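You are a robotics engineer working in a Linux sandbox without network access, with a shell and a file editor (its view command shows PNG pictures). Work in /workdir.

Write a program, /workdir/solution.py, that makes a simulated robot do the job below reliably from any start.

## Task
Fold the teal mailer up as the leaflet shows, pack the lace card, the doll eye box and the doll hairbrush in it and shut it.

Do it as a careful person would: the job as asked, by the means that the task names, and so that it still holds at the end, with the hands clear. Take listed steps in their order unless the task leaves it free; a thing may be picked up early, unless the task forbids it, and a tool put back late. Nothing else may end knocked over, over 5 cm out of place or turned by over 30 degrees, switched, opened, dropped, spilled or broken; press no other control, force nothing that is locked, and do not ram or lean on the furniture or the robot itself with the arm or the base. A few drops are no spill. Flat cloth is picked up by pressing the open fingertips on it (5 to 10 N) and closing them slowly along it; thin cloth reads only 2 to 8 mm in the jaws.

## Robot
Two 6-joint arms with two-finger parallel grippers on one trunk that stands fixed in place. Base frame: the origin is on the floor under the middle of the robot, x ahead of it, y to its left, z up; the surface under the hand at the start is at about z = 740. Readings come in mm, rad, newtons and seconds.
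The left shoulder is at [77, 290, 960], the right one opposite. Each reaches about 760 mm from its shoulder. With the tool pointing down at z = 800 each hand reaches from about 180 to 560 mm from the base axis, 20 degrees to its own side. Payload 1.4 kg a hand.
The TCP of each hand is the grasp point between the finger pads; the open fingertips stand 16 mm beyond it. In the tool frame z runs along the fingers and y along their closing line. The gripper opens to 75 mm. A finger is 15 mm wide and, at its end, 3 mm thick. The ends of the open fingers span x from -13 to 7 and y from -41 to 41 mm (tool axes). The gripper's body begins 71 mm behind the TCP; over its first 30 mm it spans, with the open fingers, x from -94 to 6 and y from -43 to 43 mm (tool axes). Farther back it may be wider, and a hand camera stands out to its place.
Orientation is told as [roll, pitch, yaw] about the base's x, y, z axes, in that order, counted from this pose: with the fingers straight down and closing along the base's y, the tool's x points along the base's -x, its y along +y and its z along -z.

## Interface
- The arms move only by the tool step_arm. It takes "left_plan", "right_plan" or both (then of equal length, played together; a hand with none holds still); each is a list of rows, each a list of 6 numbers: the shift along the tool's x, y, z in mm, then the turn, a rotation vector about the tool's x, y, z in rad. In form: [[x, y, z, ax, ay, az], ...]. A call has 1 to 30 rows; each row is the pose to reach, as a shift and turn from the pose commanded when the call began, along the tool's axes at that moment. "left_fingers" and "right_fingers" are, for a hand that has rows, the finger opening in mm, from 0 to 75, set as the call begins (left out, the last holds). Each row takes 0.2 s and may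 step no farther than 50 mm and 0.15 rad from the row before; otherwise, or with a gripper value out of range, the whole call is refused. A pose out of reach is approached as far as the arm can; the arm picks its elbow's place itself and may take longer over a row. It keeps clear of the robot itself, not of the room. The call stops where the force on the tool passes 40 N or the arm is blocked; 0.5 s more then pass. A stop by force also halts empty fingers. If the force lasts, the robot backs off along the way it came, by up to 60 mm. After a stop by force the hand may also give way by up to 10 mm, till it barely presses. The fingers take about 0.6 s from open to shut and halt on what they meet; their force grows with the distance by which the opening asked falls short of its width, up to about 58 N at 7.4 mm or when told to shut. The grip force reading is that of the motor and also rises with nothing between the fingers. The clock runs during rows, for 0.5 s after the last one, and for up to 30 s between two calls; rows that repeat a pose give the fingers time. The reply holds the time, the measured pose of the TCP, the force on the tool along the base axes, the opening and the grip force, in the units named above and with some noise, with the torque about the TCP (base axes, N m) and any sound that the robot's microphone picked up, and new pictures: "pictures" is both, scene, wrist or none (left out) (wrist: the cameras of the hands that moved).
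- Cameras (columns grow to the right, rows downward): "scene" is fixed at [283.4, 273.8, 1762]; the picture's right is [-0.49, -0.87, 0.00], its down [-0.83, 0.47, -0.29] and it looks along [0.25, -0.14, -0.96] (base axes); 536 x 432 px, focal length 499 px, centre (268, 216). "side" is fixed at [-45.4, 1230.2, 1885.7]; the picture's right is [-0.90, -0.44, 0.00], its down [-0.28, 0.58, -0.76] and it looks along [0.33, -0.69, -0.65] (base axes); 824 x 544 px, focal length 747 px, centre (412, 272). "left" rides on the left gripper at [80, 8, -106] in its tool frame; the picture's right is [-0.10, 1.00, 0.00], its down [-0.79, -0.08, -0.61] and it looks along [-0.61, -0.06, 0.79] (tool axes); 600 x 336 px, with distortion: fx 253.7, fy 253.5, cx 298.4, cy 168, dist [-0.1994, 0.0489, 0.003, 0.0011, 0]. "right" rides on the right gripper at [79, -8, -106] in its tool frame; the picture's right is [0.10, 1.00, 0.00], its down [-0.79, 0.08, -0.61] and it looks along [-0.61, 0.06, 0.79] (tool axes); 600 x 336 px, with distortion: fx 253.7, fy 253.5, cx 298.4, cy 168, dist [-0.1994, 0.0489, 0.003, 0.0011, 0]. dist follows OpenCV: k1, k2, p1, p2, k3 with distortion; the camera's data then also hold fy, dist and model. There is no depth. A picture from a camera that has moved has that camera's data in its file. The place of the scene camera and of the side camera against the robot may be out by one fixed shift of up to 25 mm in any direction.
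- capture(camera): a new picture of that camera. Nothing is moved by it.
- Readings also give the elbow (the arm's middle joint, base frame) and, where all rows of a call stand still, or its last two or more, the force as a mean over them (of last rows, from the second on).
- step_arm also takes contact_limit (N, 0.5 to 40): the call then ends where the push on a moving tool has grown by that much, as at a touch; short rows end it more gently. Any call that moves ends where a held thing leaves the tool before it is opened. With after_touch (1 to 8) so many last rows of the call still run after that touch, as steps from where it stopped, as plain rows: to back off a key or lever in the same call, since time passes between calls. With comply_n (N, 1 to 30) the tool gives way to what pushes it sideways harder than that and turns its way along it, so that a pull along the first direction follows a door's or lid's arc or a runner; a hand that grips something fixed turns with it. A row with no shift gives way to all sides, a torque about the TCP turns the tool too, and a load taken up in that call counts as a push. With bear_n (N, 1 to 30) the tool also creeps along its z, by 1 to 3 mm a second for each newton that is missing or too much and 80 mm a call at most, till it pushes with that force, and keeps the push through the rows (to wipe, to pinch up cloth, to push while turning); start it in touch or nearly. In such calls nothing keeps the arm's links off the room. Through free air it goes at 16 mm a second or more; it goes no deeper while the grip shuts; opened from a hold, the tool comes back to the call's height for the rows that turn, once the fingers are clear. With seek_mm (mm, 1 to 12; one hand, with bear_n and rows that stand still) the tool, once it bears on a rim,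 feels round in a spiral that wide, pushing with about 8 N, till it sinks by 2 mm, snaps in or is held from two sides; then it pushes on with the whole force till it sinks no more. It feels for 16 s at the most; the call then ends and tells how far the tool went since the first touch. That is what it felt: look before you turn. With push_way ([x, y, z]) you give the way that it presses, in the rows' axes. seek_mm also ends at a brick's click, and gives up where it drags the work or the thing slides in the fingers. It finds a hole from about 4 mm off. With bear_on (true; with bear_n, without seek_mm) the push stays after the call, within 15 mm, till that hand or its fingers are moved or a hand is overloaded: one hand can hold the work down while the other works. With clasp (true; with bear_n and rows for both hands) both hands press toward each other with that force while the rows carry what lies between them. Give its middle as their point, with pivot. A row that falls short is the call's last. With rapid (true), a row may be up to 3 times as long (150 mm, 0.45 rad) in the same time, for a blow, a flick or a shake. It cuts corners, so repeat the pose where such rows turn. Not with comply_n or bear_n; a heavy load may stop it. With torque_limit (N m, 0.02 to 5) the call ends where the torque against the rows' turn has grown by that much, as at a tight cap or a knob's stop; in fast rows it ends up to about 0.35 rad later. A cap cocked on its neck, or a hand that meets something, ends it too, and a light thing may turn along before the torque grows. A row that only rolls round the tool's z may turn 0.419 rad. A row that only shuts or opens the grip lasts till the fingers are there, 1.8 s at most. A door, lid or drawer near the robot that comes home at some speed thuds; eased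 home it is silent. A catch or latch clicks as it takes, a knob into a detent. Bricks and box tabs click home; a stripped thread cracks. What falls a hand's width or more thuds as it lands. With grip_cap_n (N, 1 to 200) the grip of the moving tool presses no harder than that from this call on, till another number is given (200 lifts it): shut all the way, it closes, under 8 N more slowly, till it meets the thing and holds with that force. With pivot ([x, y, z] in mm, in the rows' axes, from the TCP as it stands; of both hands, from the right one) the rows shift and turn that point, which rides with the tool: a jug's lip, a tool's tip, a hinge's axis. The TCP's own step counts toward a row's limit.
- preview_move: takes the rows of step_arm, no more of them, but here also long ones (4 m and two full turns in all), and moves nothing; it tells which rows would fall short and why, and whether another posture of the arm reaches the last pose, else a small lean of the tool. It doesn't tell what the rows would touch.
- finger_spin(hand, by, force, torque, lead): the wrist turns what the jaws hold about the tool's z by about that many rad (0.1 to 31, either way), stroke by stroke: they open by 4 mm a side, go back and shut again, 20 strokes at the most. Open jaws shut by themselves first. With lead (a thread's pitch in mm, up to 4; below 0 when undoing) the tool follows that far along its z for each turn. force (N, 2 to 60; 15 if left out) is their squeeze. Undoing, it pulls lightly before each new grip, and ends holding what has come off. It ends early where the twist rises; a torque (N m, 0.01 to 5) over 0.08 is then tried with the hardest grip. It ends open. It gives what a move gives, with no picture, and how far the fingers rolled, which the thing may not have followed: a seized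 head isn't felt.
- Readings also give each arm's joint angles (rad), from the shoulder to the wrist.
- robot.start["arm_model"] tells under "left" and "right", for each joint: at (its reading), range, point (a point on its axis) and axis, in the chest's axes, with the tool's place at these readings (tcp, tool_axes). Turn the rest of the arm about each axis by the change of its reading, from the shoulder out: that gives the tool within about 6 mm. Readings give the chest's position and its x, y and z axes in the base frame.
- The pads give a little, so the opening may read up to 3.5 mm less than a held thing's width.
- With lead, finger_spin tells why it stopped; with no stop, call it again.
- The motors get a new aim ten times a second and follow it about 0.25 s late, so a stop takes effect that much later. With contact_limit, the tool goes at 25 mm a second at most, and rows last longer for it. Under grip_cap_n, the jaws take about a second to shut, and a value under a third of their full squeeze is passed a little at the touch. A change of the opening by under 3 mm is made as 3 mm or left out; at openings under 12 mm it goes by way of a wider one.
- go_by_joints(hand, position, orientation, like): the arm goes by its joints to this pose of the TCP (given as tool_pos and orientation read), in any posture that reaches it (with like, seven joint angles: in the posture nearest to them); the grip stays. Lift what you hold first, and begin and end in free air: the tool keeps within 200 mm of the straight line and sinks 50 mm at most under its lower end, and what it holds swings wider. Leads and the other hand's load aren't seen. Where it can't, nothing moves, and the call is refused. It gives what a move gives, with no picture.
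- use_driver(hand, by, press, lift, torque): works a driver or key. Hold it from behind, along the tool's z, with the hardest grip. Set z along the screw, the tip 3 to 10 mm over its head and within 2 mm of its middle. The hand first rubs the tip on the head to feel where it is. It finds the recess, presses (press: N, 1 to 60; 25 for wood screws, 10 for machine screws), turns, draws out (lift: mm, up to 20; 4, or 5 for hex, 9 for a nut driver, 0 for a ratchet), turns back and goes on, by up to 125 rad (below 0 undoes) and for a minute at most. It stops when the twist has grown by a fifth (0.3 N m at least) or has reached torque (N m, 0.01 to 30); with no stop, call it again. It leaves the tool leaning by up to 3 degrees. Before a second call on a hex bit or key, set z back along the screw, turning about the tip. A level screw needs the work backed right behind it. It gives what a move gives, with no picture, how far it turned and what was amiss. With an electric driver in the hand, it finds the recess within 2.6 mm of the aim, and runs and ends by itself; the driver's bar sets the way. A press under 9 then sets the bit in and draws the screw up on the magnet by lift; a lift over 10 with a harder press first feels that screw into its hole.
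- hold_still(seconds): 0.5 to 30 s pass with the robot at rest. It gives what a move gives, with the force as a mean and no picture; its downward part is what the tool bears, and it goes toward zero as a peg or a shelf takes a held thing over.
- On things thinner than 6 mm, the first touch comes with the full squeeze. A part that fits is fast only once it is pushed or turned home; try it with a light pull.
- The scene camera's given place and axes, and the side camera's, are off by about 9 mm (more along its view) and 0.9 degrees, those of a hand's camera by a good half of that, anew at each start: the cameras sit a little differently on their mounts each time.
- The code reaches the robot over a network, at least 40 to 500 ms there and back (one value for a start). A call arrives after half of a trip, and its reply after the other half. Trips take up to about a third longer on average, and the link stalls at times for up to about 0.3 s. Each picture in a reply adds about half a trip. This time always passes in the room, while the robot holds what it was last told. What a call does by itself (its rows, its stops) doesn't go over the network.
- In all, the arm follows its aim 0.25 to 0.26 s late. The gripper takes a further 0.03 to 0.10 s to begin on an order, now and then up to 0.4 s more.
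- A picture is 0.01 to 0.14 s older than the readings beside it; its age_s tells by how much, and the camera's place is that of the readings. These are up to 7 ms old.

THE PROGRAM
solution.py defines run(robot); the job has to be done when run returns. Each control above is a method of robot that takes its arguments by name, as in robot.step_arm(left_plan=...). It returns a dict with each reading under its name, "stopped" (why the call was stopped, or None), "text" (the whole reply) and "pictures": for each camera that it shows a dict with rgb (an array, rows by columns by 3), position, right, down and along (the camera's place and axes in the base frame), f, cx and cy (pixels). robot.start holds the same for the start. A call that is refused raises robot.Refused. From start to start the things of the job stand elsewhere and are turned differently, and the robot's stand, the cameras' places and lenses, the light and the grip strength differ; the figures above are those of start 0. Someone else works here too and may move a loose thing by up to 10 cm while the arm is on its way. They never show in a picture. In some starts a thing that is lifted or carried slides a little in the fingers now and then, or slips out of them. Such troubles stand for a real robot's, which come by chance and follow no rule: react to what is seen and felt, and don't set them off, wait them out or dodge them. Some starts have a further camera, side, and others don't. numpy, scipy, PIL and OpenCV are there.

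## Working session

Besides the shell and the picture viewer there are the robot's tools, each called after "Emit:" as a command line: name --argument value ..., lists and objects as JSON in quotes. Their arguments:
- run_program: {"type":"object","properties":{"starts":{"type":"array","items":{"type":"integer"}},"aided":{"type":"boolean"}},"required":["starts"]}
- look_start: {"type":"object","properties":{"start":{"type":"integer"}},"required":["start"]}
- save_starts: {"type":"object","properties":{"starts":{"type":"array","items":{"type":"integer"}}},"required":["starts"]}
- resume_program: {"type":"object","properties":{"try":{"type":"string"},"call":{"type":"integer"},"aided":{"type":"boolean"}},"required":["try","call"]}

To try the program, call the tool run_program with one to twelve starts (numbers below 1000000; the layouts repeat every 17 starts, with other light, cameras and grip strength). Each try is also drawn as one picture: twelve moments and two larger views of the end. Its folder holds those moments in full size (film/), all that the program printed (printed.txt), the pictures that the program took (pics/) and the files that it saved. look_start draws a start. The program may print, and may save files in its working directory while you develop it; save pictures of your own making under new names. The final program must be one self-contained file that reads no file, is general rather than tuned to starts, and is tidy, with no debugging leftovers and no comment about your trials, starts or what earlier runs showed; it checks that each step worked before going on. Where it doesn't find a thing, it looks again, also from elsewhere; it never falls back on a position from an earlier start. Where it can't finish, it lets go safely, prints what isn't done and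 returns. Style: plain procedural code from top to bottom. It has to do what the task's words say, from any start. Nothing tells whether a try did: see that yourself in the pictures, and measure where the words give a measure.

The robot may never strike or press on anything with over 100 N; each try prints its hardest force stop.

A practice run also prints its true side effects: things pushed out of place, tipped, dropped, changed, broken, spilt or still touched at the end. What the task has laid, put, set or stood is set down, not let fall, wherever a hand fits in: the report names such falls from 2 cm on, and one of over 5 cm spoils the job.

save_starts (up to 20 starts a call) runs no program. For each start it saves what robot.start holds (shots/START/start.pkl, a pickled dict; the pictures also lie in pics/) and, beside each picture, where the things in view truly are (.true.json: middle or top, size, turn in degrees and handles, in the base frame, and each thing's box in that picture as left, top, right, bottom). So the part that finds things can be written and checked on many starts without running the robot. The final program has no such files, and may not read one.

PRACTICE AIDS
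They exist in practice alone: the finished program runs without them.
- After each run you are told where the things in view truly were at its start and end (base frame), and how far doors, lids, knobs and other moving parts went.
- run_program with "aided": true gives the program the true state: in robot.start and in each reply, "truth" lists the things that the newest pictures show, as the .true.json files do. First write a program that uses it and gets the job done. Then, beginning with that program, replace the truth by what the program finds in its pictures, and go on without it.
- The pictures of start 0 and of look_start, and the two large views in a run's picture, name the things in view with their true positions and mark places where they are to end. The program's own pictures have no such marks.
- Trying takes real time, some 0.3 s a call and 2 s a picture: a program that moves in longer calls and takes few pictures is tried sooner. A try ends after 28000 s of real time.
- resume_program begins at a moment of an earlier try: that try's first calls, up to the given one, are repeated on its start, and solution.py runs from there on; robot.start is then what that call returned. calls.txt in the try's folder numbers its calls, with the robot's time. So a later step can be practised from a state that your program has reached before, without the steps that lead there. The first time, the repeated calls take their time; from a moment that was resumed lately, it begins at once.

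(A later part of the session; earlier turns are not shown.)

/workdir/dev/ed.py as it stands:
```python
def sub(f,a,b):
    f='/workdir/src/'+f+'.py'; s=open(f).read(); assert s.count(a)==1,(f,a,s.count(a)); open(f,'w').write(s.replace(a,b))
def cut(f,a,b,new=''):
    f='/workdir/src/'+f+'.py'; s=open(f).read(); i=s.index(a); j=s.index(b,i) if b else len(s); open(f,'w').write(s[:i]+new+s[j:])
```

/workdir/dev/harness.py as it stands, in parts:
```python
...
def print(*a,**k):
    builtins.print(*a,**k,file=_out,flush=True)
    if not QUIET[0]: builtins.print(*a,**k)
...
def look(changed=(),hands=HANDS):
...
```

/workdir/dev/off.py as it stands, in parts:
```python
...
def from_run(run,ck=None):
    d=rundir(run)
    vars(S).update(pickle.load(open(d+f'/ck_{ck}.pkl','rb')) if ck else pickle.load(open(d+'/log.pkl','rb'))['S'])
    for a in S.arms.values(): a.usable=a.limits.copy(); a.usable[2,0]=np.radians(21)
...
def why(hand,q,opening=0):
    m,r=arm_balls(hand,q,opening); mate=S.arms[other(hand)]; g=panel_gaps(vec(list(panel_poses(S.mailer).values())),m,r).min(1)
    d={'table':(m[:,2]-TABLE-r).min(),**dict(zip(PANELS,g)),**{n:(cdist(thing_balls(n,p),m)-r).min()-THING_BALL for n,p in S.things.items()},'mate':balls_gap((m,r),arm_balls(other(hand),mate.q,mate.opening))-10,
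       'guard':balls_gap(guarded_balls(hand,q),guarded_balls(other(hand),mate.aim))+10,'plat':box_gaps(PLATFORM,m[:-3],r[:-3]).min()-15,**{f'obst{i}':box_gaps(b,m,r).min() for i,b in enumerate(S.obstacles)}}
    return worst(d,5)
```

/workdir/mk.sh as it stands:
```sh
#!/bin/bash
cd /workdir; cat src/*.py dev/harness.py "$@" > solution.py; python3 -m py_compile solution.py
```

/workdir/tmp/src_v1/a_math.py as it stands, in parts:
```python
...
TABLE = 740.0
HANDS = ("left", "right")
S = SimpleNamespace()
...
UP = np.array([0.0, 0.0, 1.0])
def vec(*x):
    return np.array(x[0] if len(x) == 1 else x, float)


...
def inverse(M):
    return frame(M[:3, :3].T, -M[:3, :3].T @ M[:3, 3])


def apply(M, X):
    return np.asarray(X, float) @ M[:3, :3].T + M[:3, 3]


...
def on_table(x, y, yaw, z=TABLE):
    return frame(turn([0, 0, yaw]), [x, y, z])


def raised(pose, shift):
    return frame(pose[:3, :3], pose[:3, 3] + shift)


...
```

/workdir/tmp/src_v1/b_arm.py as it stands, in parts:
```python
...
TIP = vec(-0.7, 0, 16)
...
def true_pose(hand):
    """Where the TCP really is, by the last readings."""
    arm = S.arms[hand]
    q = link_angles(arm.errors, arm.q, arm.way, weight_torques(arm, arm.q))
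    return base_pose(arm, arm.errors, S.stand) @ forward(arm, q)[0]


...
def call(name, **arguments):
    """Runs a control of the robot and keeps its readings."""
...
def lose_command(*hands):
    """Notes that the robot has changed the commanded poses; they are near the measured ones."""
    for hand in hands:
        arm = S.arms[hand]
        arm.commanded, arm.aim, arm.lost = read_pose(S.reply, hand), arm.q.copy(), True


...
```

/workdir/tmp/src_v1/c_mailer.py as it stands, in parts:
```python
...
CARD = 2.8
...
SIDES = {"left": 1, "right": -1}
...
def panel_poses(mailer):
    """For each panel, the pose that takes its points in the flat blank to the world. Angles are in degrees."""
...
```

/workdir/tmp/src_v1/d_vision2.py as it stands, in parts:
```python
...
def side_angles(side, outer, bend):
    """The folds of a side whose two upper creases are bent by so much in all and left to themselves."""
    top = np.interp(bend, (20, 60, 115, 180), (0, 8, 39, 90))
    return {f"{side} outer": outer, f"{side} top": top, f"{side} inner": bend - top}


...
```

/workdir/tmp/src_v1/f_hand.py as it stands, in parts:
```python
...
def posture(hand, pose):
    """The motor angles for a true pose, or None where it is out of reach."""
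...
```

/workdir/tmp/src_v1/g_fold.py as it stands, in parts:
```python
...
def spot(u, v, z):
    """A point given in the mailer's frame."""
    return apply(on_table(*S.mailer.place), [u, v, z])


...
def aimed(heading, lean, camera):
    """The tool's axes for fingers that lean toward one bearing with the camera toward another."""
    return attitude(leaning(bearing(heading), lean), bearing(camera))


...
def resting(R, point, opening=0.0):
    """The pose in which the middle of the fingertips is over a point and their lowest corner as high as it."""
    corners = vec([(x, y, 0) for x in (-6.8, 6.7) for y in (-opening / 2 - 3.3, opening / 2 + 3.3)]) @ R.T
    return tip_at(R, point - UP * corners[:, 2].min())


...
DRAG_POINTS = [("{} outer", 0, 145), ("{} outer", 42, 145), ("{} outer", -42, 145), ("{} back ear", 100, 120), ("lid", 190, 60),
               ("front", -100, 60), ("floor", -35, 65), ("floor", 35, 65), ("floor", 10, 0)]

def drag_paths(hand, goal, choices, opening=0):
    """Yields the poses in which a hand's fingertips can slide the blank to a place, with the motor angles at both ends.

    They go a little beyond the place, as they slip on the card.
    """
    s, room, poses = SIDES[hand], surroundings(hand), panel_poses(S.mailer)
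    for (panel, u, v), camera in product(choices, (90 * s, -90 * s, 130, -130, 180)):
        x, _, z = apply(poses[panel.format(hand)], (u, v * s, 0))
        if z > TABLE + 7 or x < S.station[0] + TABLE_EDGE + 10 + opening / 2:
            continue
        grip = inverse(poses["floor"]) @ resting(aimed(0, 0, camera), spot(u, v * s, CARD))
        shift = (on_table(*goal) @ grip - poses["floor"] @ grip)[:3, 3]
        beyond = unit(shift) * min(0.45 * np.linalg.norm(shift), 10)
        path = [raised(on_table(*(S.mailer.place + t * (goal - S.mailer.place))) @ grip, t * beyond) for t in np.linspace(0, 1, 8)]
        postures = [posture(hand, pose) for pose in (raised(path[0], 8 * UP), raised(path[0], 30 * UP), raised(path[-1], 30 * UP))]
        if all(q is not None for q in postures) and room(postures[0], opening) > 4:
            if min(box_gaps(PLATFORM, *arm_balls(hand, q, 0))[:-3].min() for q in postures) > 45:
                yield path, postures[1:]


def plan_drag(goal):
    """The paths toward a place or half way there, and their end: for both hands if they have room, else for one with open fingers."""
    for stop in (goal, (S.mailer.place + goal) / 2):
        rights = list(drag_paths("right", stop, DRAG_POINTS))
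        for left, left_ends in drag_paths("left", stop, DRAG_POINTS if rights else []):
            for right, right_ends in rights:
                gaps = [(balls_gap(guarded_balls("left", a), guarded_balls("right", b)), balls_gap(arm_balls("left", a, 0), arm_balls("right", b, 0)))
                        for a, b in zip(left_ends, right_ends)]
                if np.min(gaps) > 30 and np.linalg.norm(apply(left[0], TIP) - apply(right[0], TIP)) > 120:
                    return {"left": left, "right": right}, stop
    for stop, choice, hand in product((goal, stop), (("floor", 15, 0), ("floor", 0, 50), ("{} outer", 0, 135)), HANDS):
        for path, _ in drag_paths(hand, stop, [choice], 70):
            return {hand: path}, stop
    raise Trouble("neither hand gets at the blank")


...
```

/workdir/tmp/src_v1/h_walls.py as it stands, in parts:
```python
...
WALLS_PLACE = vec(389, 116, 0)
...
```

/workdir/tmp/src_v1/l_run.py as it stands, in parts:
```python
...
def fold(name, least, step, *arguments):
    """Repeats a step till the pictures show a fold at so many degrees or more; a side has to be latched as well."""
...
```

```bash
cd /workdir && grep -n -A22 "^def lose_command" src/b_arm.py; cat > dev/x.py <<'EOF'
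RESUME=('123_start1004',602); QUIET[0]=False
def main():
    call('hold_still',seconds=0.5); lose_command(*HANDS)
    for h in HANDS: S.arms[h].opening=S.reply[h+'_grip_width']; S.arms[h].goal=true_pose(h)
    S.clicks=0; S.mailer.angles.update(side_angles('left',51,115),front=86,back=86); S.mailer.place=vec(398,114,0)
    look(['left outer'])
    fold('left outer',80,fold_side,'left')
EOF
./mk.sh dev/x.py
```

```text
132:def lose_command(*hands):
133-    """Notes that the robot has changed the commanded poses; they are near the measured ones."""
134-    for hand in hands:
135-        arm = S.arms[hand]
136-        arm.commanded, arm.aim, arm.lost = read_pose(S.reply, hand), arm.q.copy(), True
137-
138-
139-def send(aims, fingers=None, jolts=0, **options):
140-    """Plays lists of motor aims, one list a hand, in as many calls as they need.
141-
142-    Card that comes free between the fingers ends a call; unless a thing is being carried, the rest is then played on.
143-    So it is, more gently, after as many stops by force as jolts are expected.
144-    """
145-    rows, S.working = {hand: [] for hand in aims}, next(iter(aims))
146-    for i in range(max(len(a) for a in aims.values())):
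147-        legs = {hand: (rows[hand][-1] if i else (S.arms[hand].commanded, None), a[min(i, len(a) - 1)]) for hand, a in aims.items()}
148-        legs = {hand: (last[0], forward(S.arms[hand], aim)[0], aim) for hand, (last, aim) in legs.items()}
149-        n = max(len(between(A, B, 48, 0.145)) for A, B, _ in legs.values())
150-        for hand, (A, B, aim) in legs.items():
151-            rows[hand] += [(part_way(A, B, k / n), aim) for k in range(1, n + 1)]
152-    for first in range(0, len(next(iter(rows.values()))), 30):
153-        arguments = dict(options)
154-        for hand in aims:
```

Emit:
resume_program --try "runs/122_start1004" --call 713 --aided true

```text
start 1004: the program ran to its end; ended at 1674 s after 104 calls; force stops 0; side effects: none; picture: runs/127_start1004/film.png
truly, at the start (base frame, mm): teal mailer middle [345.0, 261.0, 741.0], turned -66.0 degrees; lace card middle [525.0, -63.0, 748.0], turned 119.0 degrees; teal mailer inside top [349.0, 262.0, 743.0], turned -66.0 degrees; doll eye box middle [437.0, -121.0, 748.0], turned 162.0 degrees; doll hairbrush middle [600.0, -67.0, 748.0], turned 96.0 degrees; pinned hair strip middle [341.0, -496.0, 756.0], turned 0.0 degrees; pinned hair strip middle [397.0, -496.0, 756.0], turned 0.0 degrees; pinned hair strip middle [285.0, -496.0, 756.0], turned 0.0 degrees; pinned hair strip middle [453.0, -496.0, 756.0], turned 0.0 degrees; teal mailer back wall middle [435.0, 300.0, 741.0], turned to -0.0 degrees (shut 90.0, open 0.0); teal mailer left outer wall middle [291.0, 384.0, 741.0], turned to 0.0 degrees (shut 90.0, open 0.0); pinned hair strip middle [509.0, -496.0, 756.0], turned 0.0 degrees; teal mailer left back ear middle [384.0, 412.0, 741.0], turned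 to 0.0 degrees (shut 90.0, open 0.0); teal mailer front wall middle [255.0, 221.0, 741.0], turned to 0.0 degrees (shut 90.0, open 0.0); teal mailer left wall top middle [274.0, 421.0, 741.0], turned to 0.0 degrees (shut 90.0, open 0.0); teal mailer left front ear middle [207.0, 334.0, 741.0], turned to -0.0 degrees (shut 90.0, open 0.0)
truly, at the end (base frame, mm): teal mailer middle [423.0, 132.0, 741.0], turned -95.0 degrees; lace card middle [517.0, -117.0, 748.0], turned -158.0 degrees; teal mailer inside top [427.0, 132.0, 743.0], turned -95.0 degrees; doll eye box middle [237.0, -106.0, 748.0], turned -98.0 degrees; doll hairbrush middle [503.0, -346.0, 748.0], turned -58.0 degrees; teal mailer right lid wing middle [499.0, 10.0, 872.0], turned to 0.0 degrees (shut 90.0, open 0.0); teal mailer left lid wing middle [510.0, 237.0, 874.0], turned to 21.7 degrees (shut 90.0, open 0.0); teal mailer left inner wall middle [433.0, 240.0, 817.0], turned to 70.5 degrees (shut 90.0, open 0.0); teal mailer left wall top middle [436.0, 274.0, 803.0], turned to 39.4 degrees (shut 90.0, open 0.0); teal mailer tuck flap middle [529.0, 122.0, 963.0], turned to -1.0 degrees (shut 90.0, open 0.0); teal mailer left front ear middle [391.0, 232.0, 781.0], turned to 86.5 degrees (shut 90.0, open 0.0); teal mailer right front ear middle [373.0, 41.0, 781.0], turned to 88.4 degrees (shut 90.0, open 0.0); teal mailer right back ear middle [454.0, 33.0, 781.0], turned to 88.5 degrees (shut 90.0, open 0.0); teal mailer left outer wall middle [434.0, 252.0, 771.0], turned to 52.3 degrees (shut 90.0, open 0.0); teal mailer lid middle [509.0, 124.0, 872.0], turned to -1.2 degrees (shut 90.0, open 0.0); teal mailer left back ear middle [472.0, 225.0, 781.0], turned to 86.3 degrees (shut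 90.0, open 0.0)
truly, parts that move: teal mailer back wall turns from 90 (shut) to 0 (open) degrees: -0 at the start, -0 to 91.2 on the way, 79.4 at the end; teal mailer left outer wall turns from 90 (shut) to 0 (open) degrees: 0 at the start, 0 to 90.4 on the way, 52.3 at the end; teal mailer left back ear turns from 90 (shut) to 0 (open) degrees: 0 at the start, 0 to 92 on the way, 86.3 at the end; teal mailer front wall turns from 90 (shut) to 0 (open) degrees: 0 at the start, 0 to 83.1 on the way, 79.4 at the end; teal mailer left wall top turns from 90 (shut) to 0 (open) degrees: 0 at the start, 0 to 70.4 on the way, 39.4 at the end; teal mailer left front ear turns from 90 (shut) to 0 (open) degrees: -0 at the start, -0 to 90.7 on the way, 86.5 at the end; teal mailer left inner wall turns from 90 (shut) to 0 (open) degrees: 68.7 at the start, 68.7 to 122.9 on the way, 70.5 at the end; teal mailer right front ear turns from 90 (shut) to 0 (open) degrees: 97.4 at the start, 88.4 to 98 on the way, 88.4 at the end
TIME MISMATCH 1476.9 1270.4
main t1485 (420 121 -1) off 2 -1 -0 s94 front=81 back=90 LFear=88/89 LBear=90/90 Lwing=19/18 Louter=89/88 Ltop=52/63 Linner=78/70 RFear=88/89 RBear=86/69 Rinner=18/18 ck 612
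fold_side t1496 (419 122 -1) off 1 -0 -0 s94 Ltop=53/63 Linner=78/70 RFear=88/89 RBear=69/69 ck 619
  sure 621 154 215
fold t1556 (424 131 -6) off 1 -1 -1 s86 back=80/79 Louter=85/52 Ltop=53/39 Linner=78/70 RBear=88/88 fold_e~5 ck 643
  at 643 ['fold_side', 'hold_floor', 'slide_blank', 'drag', 'plan_drag'] Backing off: neither hand gets at the blank
fold t1570 (424 132 -5) off 1 -0 -0 s97 Louter=51/52 Ltop=38/39 ck 650
fold_side t1580 (424 132 -5) off 1 -0 -0 s97 RFear=87/88 RBear=88/88 ck 657
  at 657 ['fold_side', 'hold_floor', 'slide_blank', 'drag', 'plan_drag'] Backing off: neither hand gets at the blank
fold t1594 (424 132 -6) off 1 -0 -1 s97 LBear=91/86 Louter=51/52 ck 664
fold_side t1604 (424 132 -5) off 1 -0 -0 s98 LBear=92/86 RFear=87/88 RBear=88/88 ck 671
  at 671 ['fold_side', 'hold_floor', 'slide_blank', 'drag', 'plan_drag'] Backing off: neither hand gets at the blank
fold t1618 (424 132 -5) off 1 -0 -0 s97 LBear=92/86 Louter=51/52 ck 678
fold_side t1628 (424 132 -5) off 1 -0 -0 s98 LBear=92/86 RFear=87/88 RBear=88/88 ck 685
  at 685 ['fold_side', 'hold_floor', 'slide_blank', 'drag', 'plan_drag'] Backing off: neither hand gets at the blank
fold t1644 (425 132 -5) off 2 -0 -0 s97 LBear=92/86 Louter=53/52 ck 692
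fold_side t1654 (424 132 -5) off 1 -0 -0 s98 LBear=92/86 RFear=87/88 RBear=88/88 ck 699
  at 699 ['fold_side', 'hold_floor', 'slide_blank', 'drag', 'plan_drag'] Backing off: neither hand gets at the blank
fold t1669 (424 132 -5) off 1 -0 -0 s97 LBear=92/86 Louter=51/52 ck 706
TROUBLE the mailer's left outer would not fold
real 130 cpu 48 sim 1673.9
```

```bash
cd /workdir && cat > tmp/q11.py <<'EOF'
exec(open('/workdir/dev/off.py').read())
from_run(127,657); print(S.mailer.place,S.station,{k:round(a) for k,a in S.mailer.angles.items()},S.things)
for hand in HANDS:
  s=SIDES[hand]
  for (panel,u,v),op in [(c,0) for c in DRAG_POINTS]+[(c,70) for c in (("floor", 15, 0), ("floor", 0, 50), ("{} outer", 0, 135))]:
    x,_,z=apply(panel_poses(S.mailer)[panel.format(hand)],(u,v*s,0))
    if z>TABLE+7: continue
    print(hand,panel,u,v,op,len(list(drag_paths(hand,WALLS_PLACE,[(panel,u,v)],op))))
    for camera in (90*s,-90*s,130,-130,180):
        pose=raised(resting(aimed(0,0,camera),spot(u,v*s,CARD)),8*UP); q=posture(hand,pose); q2=posture(hand,raised(pose,22*UP))
        print('     ',camera,'unreach' if q is None else why(hand,q,op)[:60],'' if q2 is not None else 'hover unreach')
EOF
python3 tmp/q11.py
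```

```text
[424.3 131.8  -0.1] [ 424. -205.] {'front': 81, 'back': 80, 'lid': -1, 'tuck': -1, 'left front ear': 87, 'left back ear': 91, 'left wing': 22, 'left outer': 53, 'left top': 38, 'left inner': 72, 'right front ear': 87, 'right back ear': 88, 'right wing': 0, 'right outer': 0, 'right top': 0, 'right inner': 17} {'doll eye box': array([ 234.9, -112.6,    1.4]), 'lace card': array([ 515.7, -117.8,    0.4]), 'doll hairbrush': array([ 504.5, -346.5,    5.2])}
left floor -35 65 0 0
      90 left inner 0; floor 8; table 11; front 17; left front ear 20 
      -90 left front ear -7; left inner -7; floor 8; table 11; left to 
      130 left inner -6; lid 4; tuck 4; floor 8; table 11; 
      -130 left inner -7; left front ear -5; left wing -1; lid 2; tuck  
      180 lid -12; tuck -12; left inner -9; left wing 3; floor 8; 
left floor 35 65 0 0
      90 tuck -37; lid -34; left inner 0; left wing 6; floor 8; 
      -90 left wing -21; lid -20; tuck -15; left inner -7; left back e 
      130 lid -16; tuck -14; back -7; left inner -6; left wing 3; 
      -130 left wing -16; lid -13; tuck -10; left back ear -9; left inn 
      180 tuck -27; lid -22; left inner -9; left wing -8; back -5; 
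left floor 10 0 0 0
      90 lid -9; tuck -9; right wing -4; floor 8; table 11; 
      -90 lid -13; tuck -13; left inner -8; floor 8; table 11; 
      130 tuck -37; lid -34; right wing -8; back 5; floor 8; 
      -130 tuck -38; lid -33; left inner -2; back 6; floor 8; 
      180 tuck -24; lid -22; back 5; floor 8; table 11; 
left floor 15 0 70 0
      90 lid -14; tuck -14; right wing -8; back 3; floor 8; 
      -90 lid -18; tuck -18; left inner -8; back 3; left wing 7; 
      130 tuck -36; lid -33; right wing -7; back -7; right back ear 7; 
      -130 tuck -33; lid -31; left inner -8; back -7; left back ear 7; 
      180 tuck -19; lid -17; back 3; floor 8; table 11; 
left floor 0 50 70 0
      90 lid -1; tuck -1; floor 8; table 11; left inner 15; 
      -90 left front ear -9; left back ear -9; left inner -7; left win 
      130 tuck -29; lid -29; left inner -8; back 0; left back ear 4; 
      -130 tuck -31; lid -31; left wing -25; left inner -8; left front  
      180 tuck -32; lid -30; left wing -10; left back ear -9; left inn 
right {} outer 0 145 0 0
      -90 right back ear -1; right front ear -1; right outer 8; table  
      90 unreach hover unreach
      130 right wing -7; right outer 8; table 11; lid 16; tuck 20; 
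      -130 lid -13; tuck -13; right wing -9; right back ear -1; right o 
      180 right wing -22; lid -21; tuck -16; right outer 8; table 11; 
right {} outer 42 145 0 0
      -90 tuck -27; lid -27; right wing -7; right back ear -6; right o 
      90 unreach hover unreach
      130 right wing -10; right outer 8; table 11; lid 18; right top 2 
      -130 tuck -21; lid -19; right wing -14; right back ear -1; back 4 
      180 right wing -29; lid 0; tuck 3; right outer 8; table 11; 
right {} outer -42 145 0 2
      -90 right front ear -6; right outer 8; table 11; front 11; right 
      90 unreach hover unreach
      130 right outer 8; table 11; right top 21; right wing 27; right  
      -130 right front ear -1; right outer 8; table 11; right back ear  
      180 right outer 8; table 11; right wing 12; lid 13; tuck 14; 
right floor -35 65 0 2
      -90 floor 8; table 11; front 17; right front ear 20; right outer 
      90 unreach hover unreach
      130 right front ear -5; right back ear 5; floor 8; table 11; fro 
      -130 unreach hover unreach
      180 floor 8; lid 9; tuck 10; right front ear 10; table 11; 
right floor 35 65 0 0
      -90 unreach hover unreach
      90 unreach hover unreach
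      130 tuck -29; lid -27; right wing -16; right back ear -9; back - hover unreach
      -130 unreach hover unreach
      180 unreach hover unreach
right floor 10 0 0 0
      -90 unreach hover unreach
      90 unreach hover unreach
      130 unreach hover unreach
      -130 unreach hover unreach
      180 unreach hover unreach
right floor 15 0 70 0
      -90 unreach hover unreach
      90 unreach hover unreach
      130 unreach hover unreach
      -130 unreach hover unreach
      180 unreach hover unreach
right floor 0 50 70 0
      -90 unreach hover unreach
      90 unreach hover unreach
      130 lid -11; tuck -11; right wing -9; right front ear -5; back 0 
      -130 unreach hover unreach
      180 unreach hover unreach
right {} outer 0 135 70 0
      -90 right back ear -5; right front ear -5; right outer 8; table  
      90 unreach hover unreach
      130 right wing -9; right back ear 0; lid 6; right outer 8; table 
      -130 lid -12; tuck -12; right wing -9; right front ear -7; right  
      180 lid -29; tuck -25; right wing -25; right back ear -5; right  
```

```bash
cd /workdir && python3 - <<'EOF'
import sys; sys.path.insert(0,'dev')
from ed import *
sub('g_fold','''def drag_paths(hand, goal, choices, opening=0):
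    """Yields the poses in which a hand's fingertips can slide the blank to a place, with the motor angles at both ends.

    They go a little beyond the place, as they slip on the card.
    """''','''def drag_paths(hand, goal, choices, opening=0, lean=0):
    """Yields the poses in which a hand's fingertips can slide the blank to a place, with the motor angles at both ends.

    They go a little beyond the place, as they slip on the card. The hand may lean toward its camera's side.
    """''')
sub('g_fold','resting(aimed(0, 0, camera), spot(u, v * s, CARD))','resting(aimed(camera + 180, lean, camera), spot(u, v * s, CARD))')
sub('g_fold','''    for stop, choice, hand in product((goal, stop), (("floor", 15, 0), ("floor", 0, 50), ("{} outer", 0, 135)), HANDS):
        for path, _ in drag_paths(hand, stop, [choice], 70):''','''    choices = ("floor", 0, 0), ("floor", -10, 45), ("{} outer", -10, 135)
    for stop, choice, lean, hand in product((goal, stop), choices, (0, 20), HANDS):
        for path, _ in drag_paths(hand, stop, [choice], 70, lean):''')
EOF
cat > tmp/q12.py <<'EOF'
exec(open('/workdir/dev/off.py').read())
from_run(127,657); S.things={}; base=dict(S.mailer.angles); rng=np.random.default_rng(0)
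states={'sprung':{}, 'wedged':{'left outer':88,'left top':63,'left inner':70},'half':side_angles('left',44,45),'down':side_angles('left',0,20)}
for nm,st in states.items():
    out=[]
    for d in ((35,16,-5),(-36,0,0),(0,38,5),(0,-38,-5),(45,-20,10),(-30,30,-10),(60,40,0),(-50,-40,0)):
        S.mailer.angles={**base,**st}; S.mailer.place=WALLS_PLACE+(d[0],d[1],np.radians(d[2]))
        try:
            paths,stop=plan_drag(WALLS_PLACE); h=list(paths)[0]; p=paths[h][0]; loc=apply(inverse(on_table(*S.mailer.place)),apply(p,TIP))
            out.append('both' if len(paths)==2 else f"{h[0]}({loc[0]:.0f},{loc[1]:.0f} z{p[2,2]:.2f})"+('' if np.allclose(stop,WALLS_PLACE) else '/2'))
        except Trouble: out.append('NONE')
    print(nm,*out)
EOF
python3 tmp/q12.py
```

```text
sprung l(0,0 z-0.94) l(0,0 z-0.94) l(-0,-0 z-1.00) l(0,-0 z-0.94) l(0,0 z-0.94) l(0,0 z-0.94) l(0,0 z-0.94) l(0,0 z-0.94)
wedged l(0,0 z-0.94) l(0,0 z-0.94) l(-0,-0 z-1.00) l(0,-0 z-0.94) l(0,0 z-0.94) l(0,0 z-0.94) l(0,0 z-0.94) l(0,0 z-0.94)
half both both both both both l(0,0 z-0.94) both both
down both both both both both both both both
```

```bash
cd /workdir && ./mk.sh dev/x.py
```

```text
(no output)
```

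Emit:
resume_program --try "runs/122_start1004" --call 713 --aided true

```text
start 1004: the program ran to its end; ended at 1797 s after 160 calls; force stops 0; side effects: none; picture: runs/128_start1004/film.png
truly, at the start (base frame, mm): teal mailer middle [345.0, 261.0, 741.0], turned -66.0 degrees; lace card middle [525.0, -63.0, 748.0], turned 119.0 degrees; teal mailer inside top [349.0, 262.0, 743.0], turned -66.0 degrees; doll eye box middle [437.0, -121.0, 748.0], turned 162.0 degrees; doll hairbrush middle [600.0, -67.0, 748.0], turned 96.0 degrees; pinned hair strip middle [341.0, -496.0, 756.0], turned 0.0 degrees; pinned hair strip middle [397.0, -496.0, 756.0], turned 0.0 degrees; pinned hair strip middle [285.0, -496.0, 756.0], turned 0.0 degrees; pinned hair strip middle [453.0, -496.0, 756.0], turned 0.0 degrees; teal mailer back wall middle [435.0, 300.0, 741.0], turned to -0.0 degrees (shut 90.0, open 0.0); teal mailer left outer wall middle [291.0, 384.0, 741.0], turned to 0.0 degrees (shut 90.0, open 0.0); pinned hair strip middle [509.0, -496.0, 756.0], turned 0.0 degrees; teal mailer left back ear middle [384.0, 412.0, 741.0], turned to 0.0 degrees (shut 90.0, open 0.0); teal mailer front wall middle [255.0, 221.0, 741.0], turned to 0.0 degrees (shut 90.0, open 0.0); teal mailer left wall top middle [274.0, 421.0, 741.0], turned to 0.0 degrees (shut 90.0, open 0.0); teal mailer left front ear middle [207.0, 334.0, 741.0], turned to -0.0 degrees (shut 90.0, open 0.0)
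truly, at the end (base frame, mm): teal mailer middle [398.0, 124.0, 741.0], turned -94.0 degrees; lace card middle [517.0, -117.0, 748.0], turned -158.0 degrees; teal mailer inside top [402.0, 124.0, 743.0], turned -94.0 degrees; doll eye box middle [237.0, -106.0, 748.0], turned -98.0 degrees; doll hairbrush middle [503.0, -346.0, 748.0], turned -58.0 degrees; teal mailer right lid wing middle [455.0, 6.0, 875.0], turned to 0.0 degrees (shut 90.0, open 0.0); teal mailer left lid wing middle [461.0, 233.0, 875.0], turned to 17.1 degrees (shut 90.0, open 0.0); teal mailer left wall top middle [404.0, 219.0, 815.0], turned to 90.1 degrees (shut 90.0, open 0.0); teal mailer tuck flap middle [466.0, 120.0, 967.0], turned to -1.4 degrees (shut 90.0, open 0.0); teal mailer left front ear middle [369.0, 221.0, 778.0], turned to 89.5 degrees (shut 90.0, open 0.0); teal mailer left outer wall middle [404.0, 222.0, 778.0], turned to 89.6 degrees (shut 90.0, open 0.0); teal mailer right front ear middle [357.0, 31.0, 778.0], turned to 88.5 degrees (shut 90.0, open 0.0); teal mailer left inner wall middle [404.0, 215.0, 779.0], turned to 89.3 degrees (shut 90.0, open 0.0); teal mailer lid middle [462.0, 120.0, 874.0], turned to -1.4 degrees (shut 90.0, open 0.0); teal mailer right back ear middle [426.0, 26.0, 777.0], turned to 88.6 degrees (shut 90.0, open 0.0); teal mailer left back ear middle [438.0, 217.0, 777.0], turned to 89.5 degrees (shut 90.0, open 0.0)
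truly, parts that move: teal mailer back wall turns from 90 (shut) to 0 (open) degrees: -0 at the start, -0 to 91.1 on the way, 89.6 at the end; teal mailer left outer wall turns from 90 (shut) to 0 (open) degrees: 0 at the start, 0 to 91.2 on the way, 89.6 at the end; teal mailer left back ear turns from 90 (shut) to 0 (open) degrees: 0 at the start, 0 to 94.8 on the way, 89.5 at the end; teal mailer front wall turns from 90 (shut) to 0 (open) degrees: 0 at the start, 0 to 88 on the way, 88 at the end; teal mailer left wall top turns from 90 (shut) to 0 (open) degrees: 0 at the start, 0 to 90.8 on the way, 90.1 at the end; teal mailer left front ear turns from 90 (shut) to 0 (open) degrees: -0 at the start, -0 to 148.3 on the way, 89.5 at the end; teal mailer left lid wing turns from 90 (shut) to 0 (open) degrees: 17.7 at the start, 12.8 to 21.7 on the way, 17.1 at the end; teal mailer right lid wing turns from 90 (shut) to 0 (open) degrees: 0 at the start, 0 to 0 on the way, 0 at the end
TIME MISMATCH 1476.9 1270.4
main t1485 (420 121 -1) off 2 -1 -0 s93 front=81 back=90 LFear=88/89 LBear=90 Lwing=19/18 Louter=89/88 Ltop=52/63 Linner=78/70 RFear=88/89 RBear=86/69 Rinner=18/18 ck 612
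fold_side t1496 (420 122 -1) off 2 -0 -0 s94 Ltop=53/63 Linner=78/70 RFear=88/89 RBear=69/69 ck 619
  sure 621 132 216
fold t1556 (422 133 -4) off 2 -1 -0 s85 back=80/80 Louter=84/52 Ltop=53/39 Linner=78/70 RBear=88/88 fold_e~5 ck 643
  sure 647 109 149
slide_bla t1603 (396 121 -2) off 1 -1 -0 s87 front=73/72 Louter=78/49 Ltop=52/39 Linner=78/70 ck 659
  sure 661 126 184
  at 666 ['fold_side', 'raise_side_again', 'lead_side', 'guide', 'guide'] Backing off: the left fingers are held up
fold t1646 (396 121 -2) off 1 -1 -0 s97 Louter=42/41 Ltop=38/40 raise_~15 ck 678
fold_side t1656 (397 121 -2) off 2 -1 -0 s97 RFear=87/88 RBear=87/88 ck 685
  walls 703 shift -0 -0 | 85 76 88 88 s88 tip 1 -96 102 true 85 76 88 88
  walls 725 shift 1 0 | 85 87 89 84 s84 tip 3 -99 63 true 85 -1 89 85
  SOUND 741 heard: click, click
fold t1791 (400 123 -4) off 2 -1 0 s96 front=89/88 back=89/90 Louter=90/90 Ltop=96/90 Linner=90/89 raise_~4 pull_e~9 roll_i~14 releas~9 ck 762
real 175 cpu 19 sim 1796.5
```

```bash
cd /workdir && cat src/*.py > tmp/final_v2.py && : > dev/x.py && ./mk.sh dev/x.py && cat dev/brief.sh
```

```text
#!/bin/bash
# brief.sh RUN : the notable lines of each start
for d in runs/$1_start*; do echo "== $d"; grep -E "Backing|STOPPED|REACH|TROUBLE|Not fin|END|Trace|Error|ready|sure|TILT" $d/out.txt | cut -c1-200; done
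```

Emit:
run_program --starts '[1012,1013,1014,1015,1016,1017,1018,1019,1020,1021,1022,1023]' --aided true

```text
start 1012: the program ran to its end; ended at 1795 s after 1089 calls; force stops 0; side effects: none; picture: runs/129_start1012/film.png
truly, at the start (base frame, mm): teal mailer middle [433.0, 156.0, 741.0], turned -84.0 degrees; lace card middle [368.0, -194.0, 748.0], turned -175.0 degrees; teal mailer inside top [437.0, 157.0, 743.0], turned -84.0 degrees; doll eye box middle [521.0, -173.0, 748.0], turned -14.0 degrees; doll hairbrush middle [681.0, -121.0, 748.0], turned -73.0 degrees; teal mailer front wall middle [336.0, 146.0, 741.0], turned to 0.0 degrees (shut 90.0, open 0.0); teal mailer left front ear middle [324.0, 268.0, 741.0], turned to -0.0 degrees (shut 90.0, open 0.0); teal mailer left outer wall middle [419.0, 291.0, 741.0], turned to 0.0 degrees (shut 90.0, open 0.0); teal mailer right front ear middle [350.0, 24.0, 741.0], turned to -0.0 degrees (shut 90.0, open 0.0); teal mailer left wall top middle [415.0, 330.0, 741.0], turned to 0.0 degrees (shut 90.0, open 0.0); teal mailer back wall middle [531.0, 167.0, 741.0], turned to -0.0 degrees (shut 90.0, open 0.0); teal mailer right outer wall middle [448.0, 22.0, 741.0], turned to -0.0 degrees (shut 90.0, open 0.0); teal mailer left back ear middle [516.0, 289.0, 741.0], turned to 0.0 degrees (shut 90.0, open 0.0); teal mailer left inner wall middle [411.0, 369.0, 741.0], turned to 0.0 degrees (shut 90.0, open 0.0); teal mailer right wall top middle [452.0, -17.0, 741.0], turned to 0.0 degrees (shut 90.0, open 0.0); teal mailer right back ear middle [542.0, 45.0, 741.0], turned to 0.0 degrees (shut 90.0, open 0.0)
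truly, at the end (base frame, mm): teal mailer right wall top middle [394.0, -16.0, 815.0], turned to 89.1 degrees (shut 90.0, open 0.0); teal mailer left wall top middle [421.0, 173.0, 815.0], turned to 88.8 degrees (shut 90.0, open 0.0); teal mailer right lid wing middle [397.0, -7.0, 785.0], turned to 91.1 degrees (shut 90.0, open 0.0); teal mailer right outer wall middle [394.0, -19.0, 778.0], turned to 89.6 degrees (shut 90.0, open 0.0); teal mailer right inner wall middle [395.0, -12.0, 779.0], turned to 90.3 degrees (shut 90.0, open 0.0); teal mailer left lid wing middle [421.0, 163.0, 785.0], turned to 92.6 degrees (shut 90.0, open 0.0); teal mailer left outer wall middle [421.0, 176.0, 778.0], turned to 89.6 degrees (shut 90.0, open 0.0); teal mailer left inner wall middle [420.0, 169.0, 779.0], turned to 90.6 degrees (shut 90.0, open 0.0); teal mailer lid middle [408.0, 79.0, 812.0], turned to 91.4 degrees (shut 90.0, open 0.0); teal mailer front wall middle [346.0, 87.0, 778.0], turned to 89.6 degrees (shut 90.0, open 0.0); teal mailer back wall middle [468.0, 70.0, 778.0], turned to 90.8 degrees (shut 90.0, open 0.0); pinned hair strip middle [385.0, -308.0, 756.0], turned 180.0 degrees; pinned hair strip middle [441.0, -308.0, 756.0], turned -180.0 degrees; pinned hair strip middle [497.0, -308.0, 756.0], turned -180.0 degrees; pinned hair strip middle [553.0, -308.0, 756.0], turned -180.0 degrees; pinned hair strip middle [609.0, -308.0, 756.0], turned -180.0 degrees
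truly, parts that move: teal mailer front wall turns from 90 (shut) to 0 (open) degrees: 0 at the start, 0 to 143.3 on the way, 89.6 at the end; teal mailer left front ear turns from 90 (shut) to 0 (open) degrees: -0 at the start, -15.1 to 170.3 on the way, 89.6 at the end; teal mailer left outer wall turns from 90 (shut) to 0 (open) degrees: 0 at the start, -2.7 to 90.3 on the way, 89.6 at the end; teal mailer right front ear turns from 90 (shut) to 0 (open) degrees: -0 at the start, -16 to 167.7 on the way, 89.6 at the end; teal mailer left wall top turns from 90 (shut) to 0 (open) degrees: 0 at the start, -0.6 to 91.2 on the way, 88.8 at the end; teal mailer back wall turns from 90 (shut) to 0 (open) degrees: -0 at the start, -0.1 to 147.1 on the way, 90.8 at the end; teal mailer right outer wall turns from 90 (shut) to 0 (open) degrees: -0 at the start, -0.1 to 90.4 on the way, 89.6 at the end; teal mailer left back ear turns from 90 (shut) to 0 (open) degrees: 0 at the start, -22.2 to 163 on the way, 89.6 at the end
real 1289 cpu 89 sim 1794.8

start 1013: the program ran to its end; ended at 2016 s after 1117 calls; force stops 0; side effects: none; picture: runs/129_start1013/film.png
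truly, at the start (base frame, mm): teal mailer middle [412.0, 214.0, 741.0], turned -70.0 degrees; lace card middle [327.0, -19.0, 748.0], turned -27.0 degrees; teal mailer inside top [416.0, 215.0, 743.0], turned -70.0 degrees; doll eye box middle [539.0, -99.0, 748.0], turned 94.0 degrees; doll hairbrush middle [607.0, -44.0, 748.0], turned -100.0 degrees; pinned hair strip middle [335.0, -208.0, 756.0], turned 180.0 degrees; pinned hair strip middle [391.0, -208.0, 756.0], turned -180.0 degrees; pinned hair strip middle [447.0, -208.0, 756.0], turned -180.0 degrees; teal mailer front wall middle [321.0, 180.0, 741.0], turned to 0.0 degrees (shut 90.0, open 0.0); teal mailer left front ear middle [279.0, 295.0, 741.0], turned to -0.0 degrees (shut 90.0, open 0.0); teal mailer right front ear middle [365.0, 65.0, 741.0], turned to -0.0 degrees (shut 90.0, open 0.0); teal mailer left outer wall middle [365.0, 340.0, 741.0], turned to 0.0 degrees (shut 90.0, open 0.0); pinned hair strip middle [503.0, -208.0, 756.0], turned -180.0 degrees; teal mailer right inner wall middle [487.0, 13.0, 741.0], turned to 0.0 degrees (shut 90.0, open 0.0); teal mailer left wall top middle [351.0, 378.0, 741.0], turned to 0.0 degrees (shut 90.0, open 0.0); teal mailer right wall top middle [474.0, 50.0, 741.0], turned to 0.0 degrees (shut 90.0, open 0.0)
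truly, at the end (base frame, mm): teal mailer right wall top middle [385.0, -10.0, 815.0], turned to 88.7 degrees (shut 90.0, open 0.0); teal mailer left wall top middle [406.0, 179.0, 815.0], turned to 89.2 degrees (shut 90.0, open 0.0); teal mailer right lid wing middle [387.0, 0.0, 785.0], turned to 93.2 degrees (shut 90.0, open 0.0); teal mailer right outer wall middle [385.0, -13.0, 778.0], turned to 89.6 degrees (shut 90.0, open 0.0); teal mailer left lid wing middle [407.0, 170.0, 785.0], turned to 91.1 degrees (shut 90.0, open 0.0); teal mailer right inner wall middle [385.0, -6.0, 779.0], turned to 90.7 degrees (shut 90.0, open 0.0); teal mailer left outer wall middle [407.0, 182.0, 778.0], turned to 89.6 degrees (shut 90.0, open 0.0); teal mailer left inner wall middle [406.0, 175.0, 779.0], turned to 90.2 degrees (shut 90.0, open 0.0); teal mailer lid middle [396.0, 85.0, 812.0], turned to 91.2 degrees (shut 90.0, open 0.0); pinned hair strip middle [335.0, -208.0, 756.0], turned 180.0 degrees; teal mailer front wall middle [334.0, 92.0, 778.0], turned to 89.4 degrees (shut 90.0, open 0.0); pinned hair strip middle [391.0, -208.0, 756.0], turned -180.0 degrees; pinned hair strip middle [447.0, -208.0, 756.0], turned -180.0 degrees; teal mailer back wall middle [456.0, 78.0, 778.0], turned to 91.0 degrees (shut 90.0, open 0.0); pinned hair strip middle [503.0, -208.0, 756.0], turned -180.0 degrees; pinned hair strip middle [559.0, -208.0, 756.0], turned -180.0 degrees
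truly, parts that move: teal mailer front wall turns from 90 (shut) to 0 (open) degrees: 0 at the start, 0 to 143.2 on the way, 89.4 at the end; teal mailer left front ear turns from 90 (shut) to 0 (open) degrees: -0 at the start, -14 to 167.7 on the way, 89.5 at the end; teal mailer right front ear turns from 90 (shut) to 0 (open) degrees: -0 at the start, -17.4 to 166 on the way, 89.5 at the end; teal mailer left outer wall turns from 90 (shut) to 0 (open) degrees: 0 at the start, -3.1 to 90.4 on the way, 89.6 at the end; teal mailer right inner wall turns from 90 (shut) to 0 (open) degrees: 0 at the start, 0 to 137.6 on the way, 90.7 at the end; teal mailer left wall top turns from 90 (shut) to 0 (open) degrees: 0 at the start, -0.7 to 90.6 on the way, 89.2 at the end; teal mailer right wall top turns from 90 (shut) to 0 (open) degrees: 0 at the start, -0.9 to 91.1 on the way, 88.7 at the end; teal mailer left inner wall turns from 90 (shut) to 0 (open) degrees: 0 at the start, 0 to 137.8 on the way, 90.2 at the end
real 1430 cpu 91 sim 2014.6

start 1014: the program ran to its end; ended at 2133 s after 1053 calls; force stops 0; side effects: none; picture: runs/129_start1014/film.png
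truly, at the start (base frame, mm): teal mailer middle [431.0, 143.0, 741.0], turned -113.0 degrees; lace card middle [478.0, -139.0, 748.0], turned -8.0 degrees; teal mailer inside top [434.0, 141.0, 743.0], turned -113.0 degrees; doll eye box middle [678.0, -121.0, 748.0], turned 117.0 degrees; doll hairbrush middle [604.0, -234.0, 748.0], turned -163.0 degrees; pinned hair strip middle [385.0, -308.0, 756.0], turned 180.0 degrees; teal mailer right inner wall middle [346.0, -54.0, 741.0], turned to 0.0 degrees (shut 90.0, open 0.0); pinned hair strip middle [441.0, -308.0, 756.0], turned -180.0 degrees; teal mailer right wall top middle [361.0, -18.0, 741.0], turned to 0.0 degrees (shut 90.0, open 0.0); teal mailer front wall middle [341.0, 182.0, 741.0], turned to 0.0 degrees (shut 90.0, open 0.0); pinned hair strip middle [497.0, -308.0, 756.0], turned -180.0 degrees; teal mailer right front ear middle [293.0, 69.0, 741.0], turned to -0.0 degrees (shut 90.0, open 0.0); teal mailer right outer wall middle [377.0, 19.0, 741.0], turned to -0.0 degrees (shut 90.0, open 0.0); teal mailer right back ear middle [471.0, -8.0, 741.0], turned to 0.0 degrees (shut 90.0, open 0.0); pinned hair strip middle [553.0, -308.0, 756.0], turned -180.0 degrees; teal mailer left front ear middle [390.0, 294.0, 741.0], turned to -0.0 degrees (shut 90.0, open 0.0)
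truly, at the end (base frame, mm): teal mailer right wall top middle [388.0, -14.0, 815.0], turned to 89.4 degrees (shut 90.0, open 0.0); teal mailer left wall top middle [412.0, 175.0, 815.0], turned to 89.5 degrees (shut 90.0, open 0.0); teal mailer right lid wing middle [391.0, -5.0, 785.0], turned to 92.9 degrees (shut 90.0, open 0.0); teal mailer left lid wing middle [412.0, 164.0, 785.0], turned to 95.2 degrees (shut 90.0, open 0.0); teal mailer right outer wall middle [388.0, -17.0, 778.0], turned to 89.6 degrees (shut 90.0, open 0.0); teal mailer left outer wall middle [412.0, 178.0, 778.0], turned to 89.6 degrees (shut 90.0, open 0.0); teal mailer right inner wall middle [389.0, -10.0, 779.0], turned to 90.1 degrees (shut 90.0, open 0.0); teal mailer left inner wall middle [411.0, 171.0, 779.0], turned to 90.0 degrees (shut 90.0, open 0.0); teal mailer lid middle [401.0, 81.0, 812.0], turned to 91.4 degrees (shut 90.0, open 0.0); teal mailer front wall middle [339.0, 88.0, 778.0], turned to 89.6 degrees (shut 90.0, open 0.0); teal mailer back wall middle [461.0, 73.0, 778.0], turned to 90.7 degrees (shut 90.0, open 0.0); pinned hair strip middle [385.0, -308.0, 756.0], turned 180.0 degrees; pinned hair strip middle [441.0, -308.0, 756.0], turned -180.0 degrees; pinned hair strip middle [497.0, -308.0, 756.0], turned -180.0 degrees; pinned hair strip middle [553.0, -308.0, 756.0], turned -180.0 degrees; pinned hair strip middle [609.0, -308.0, 756.0], turned -180.0 degrees
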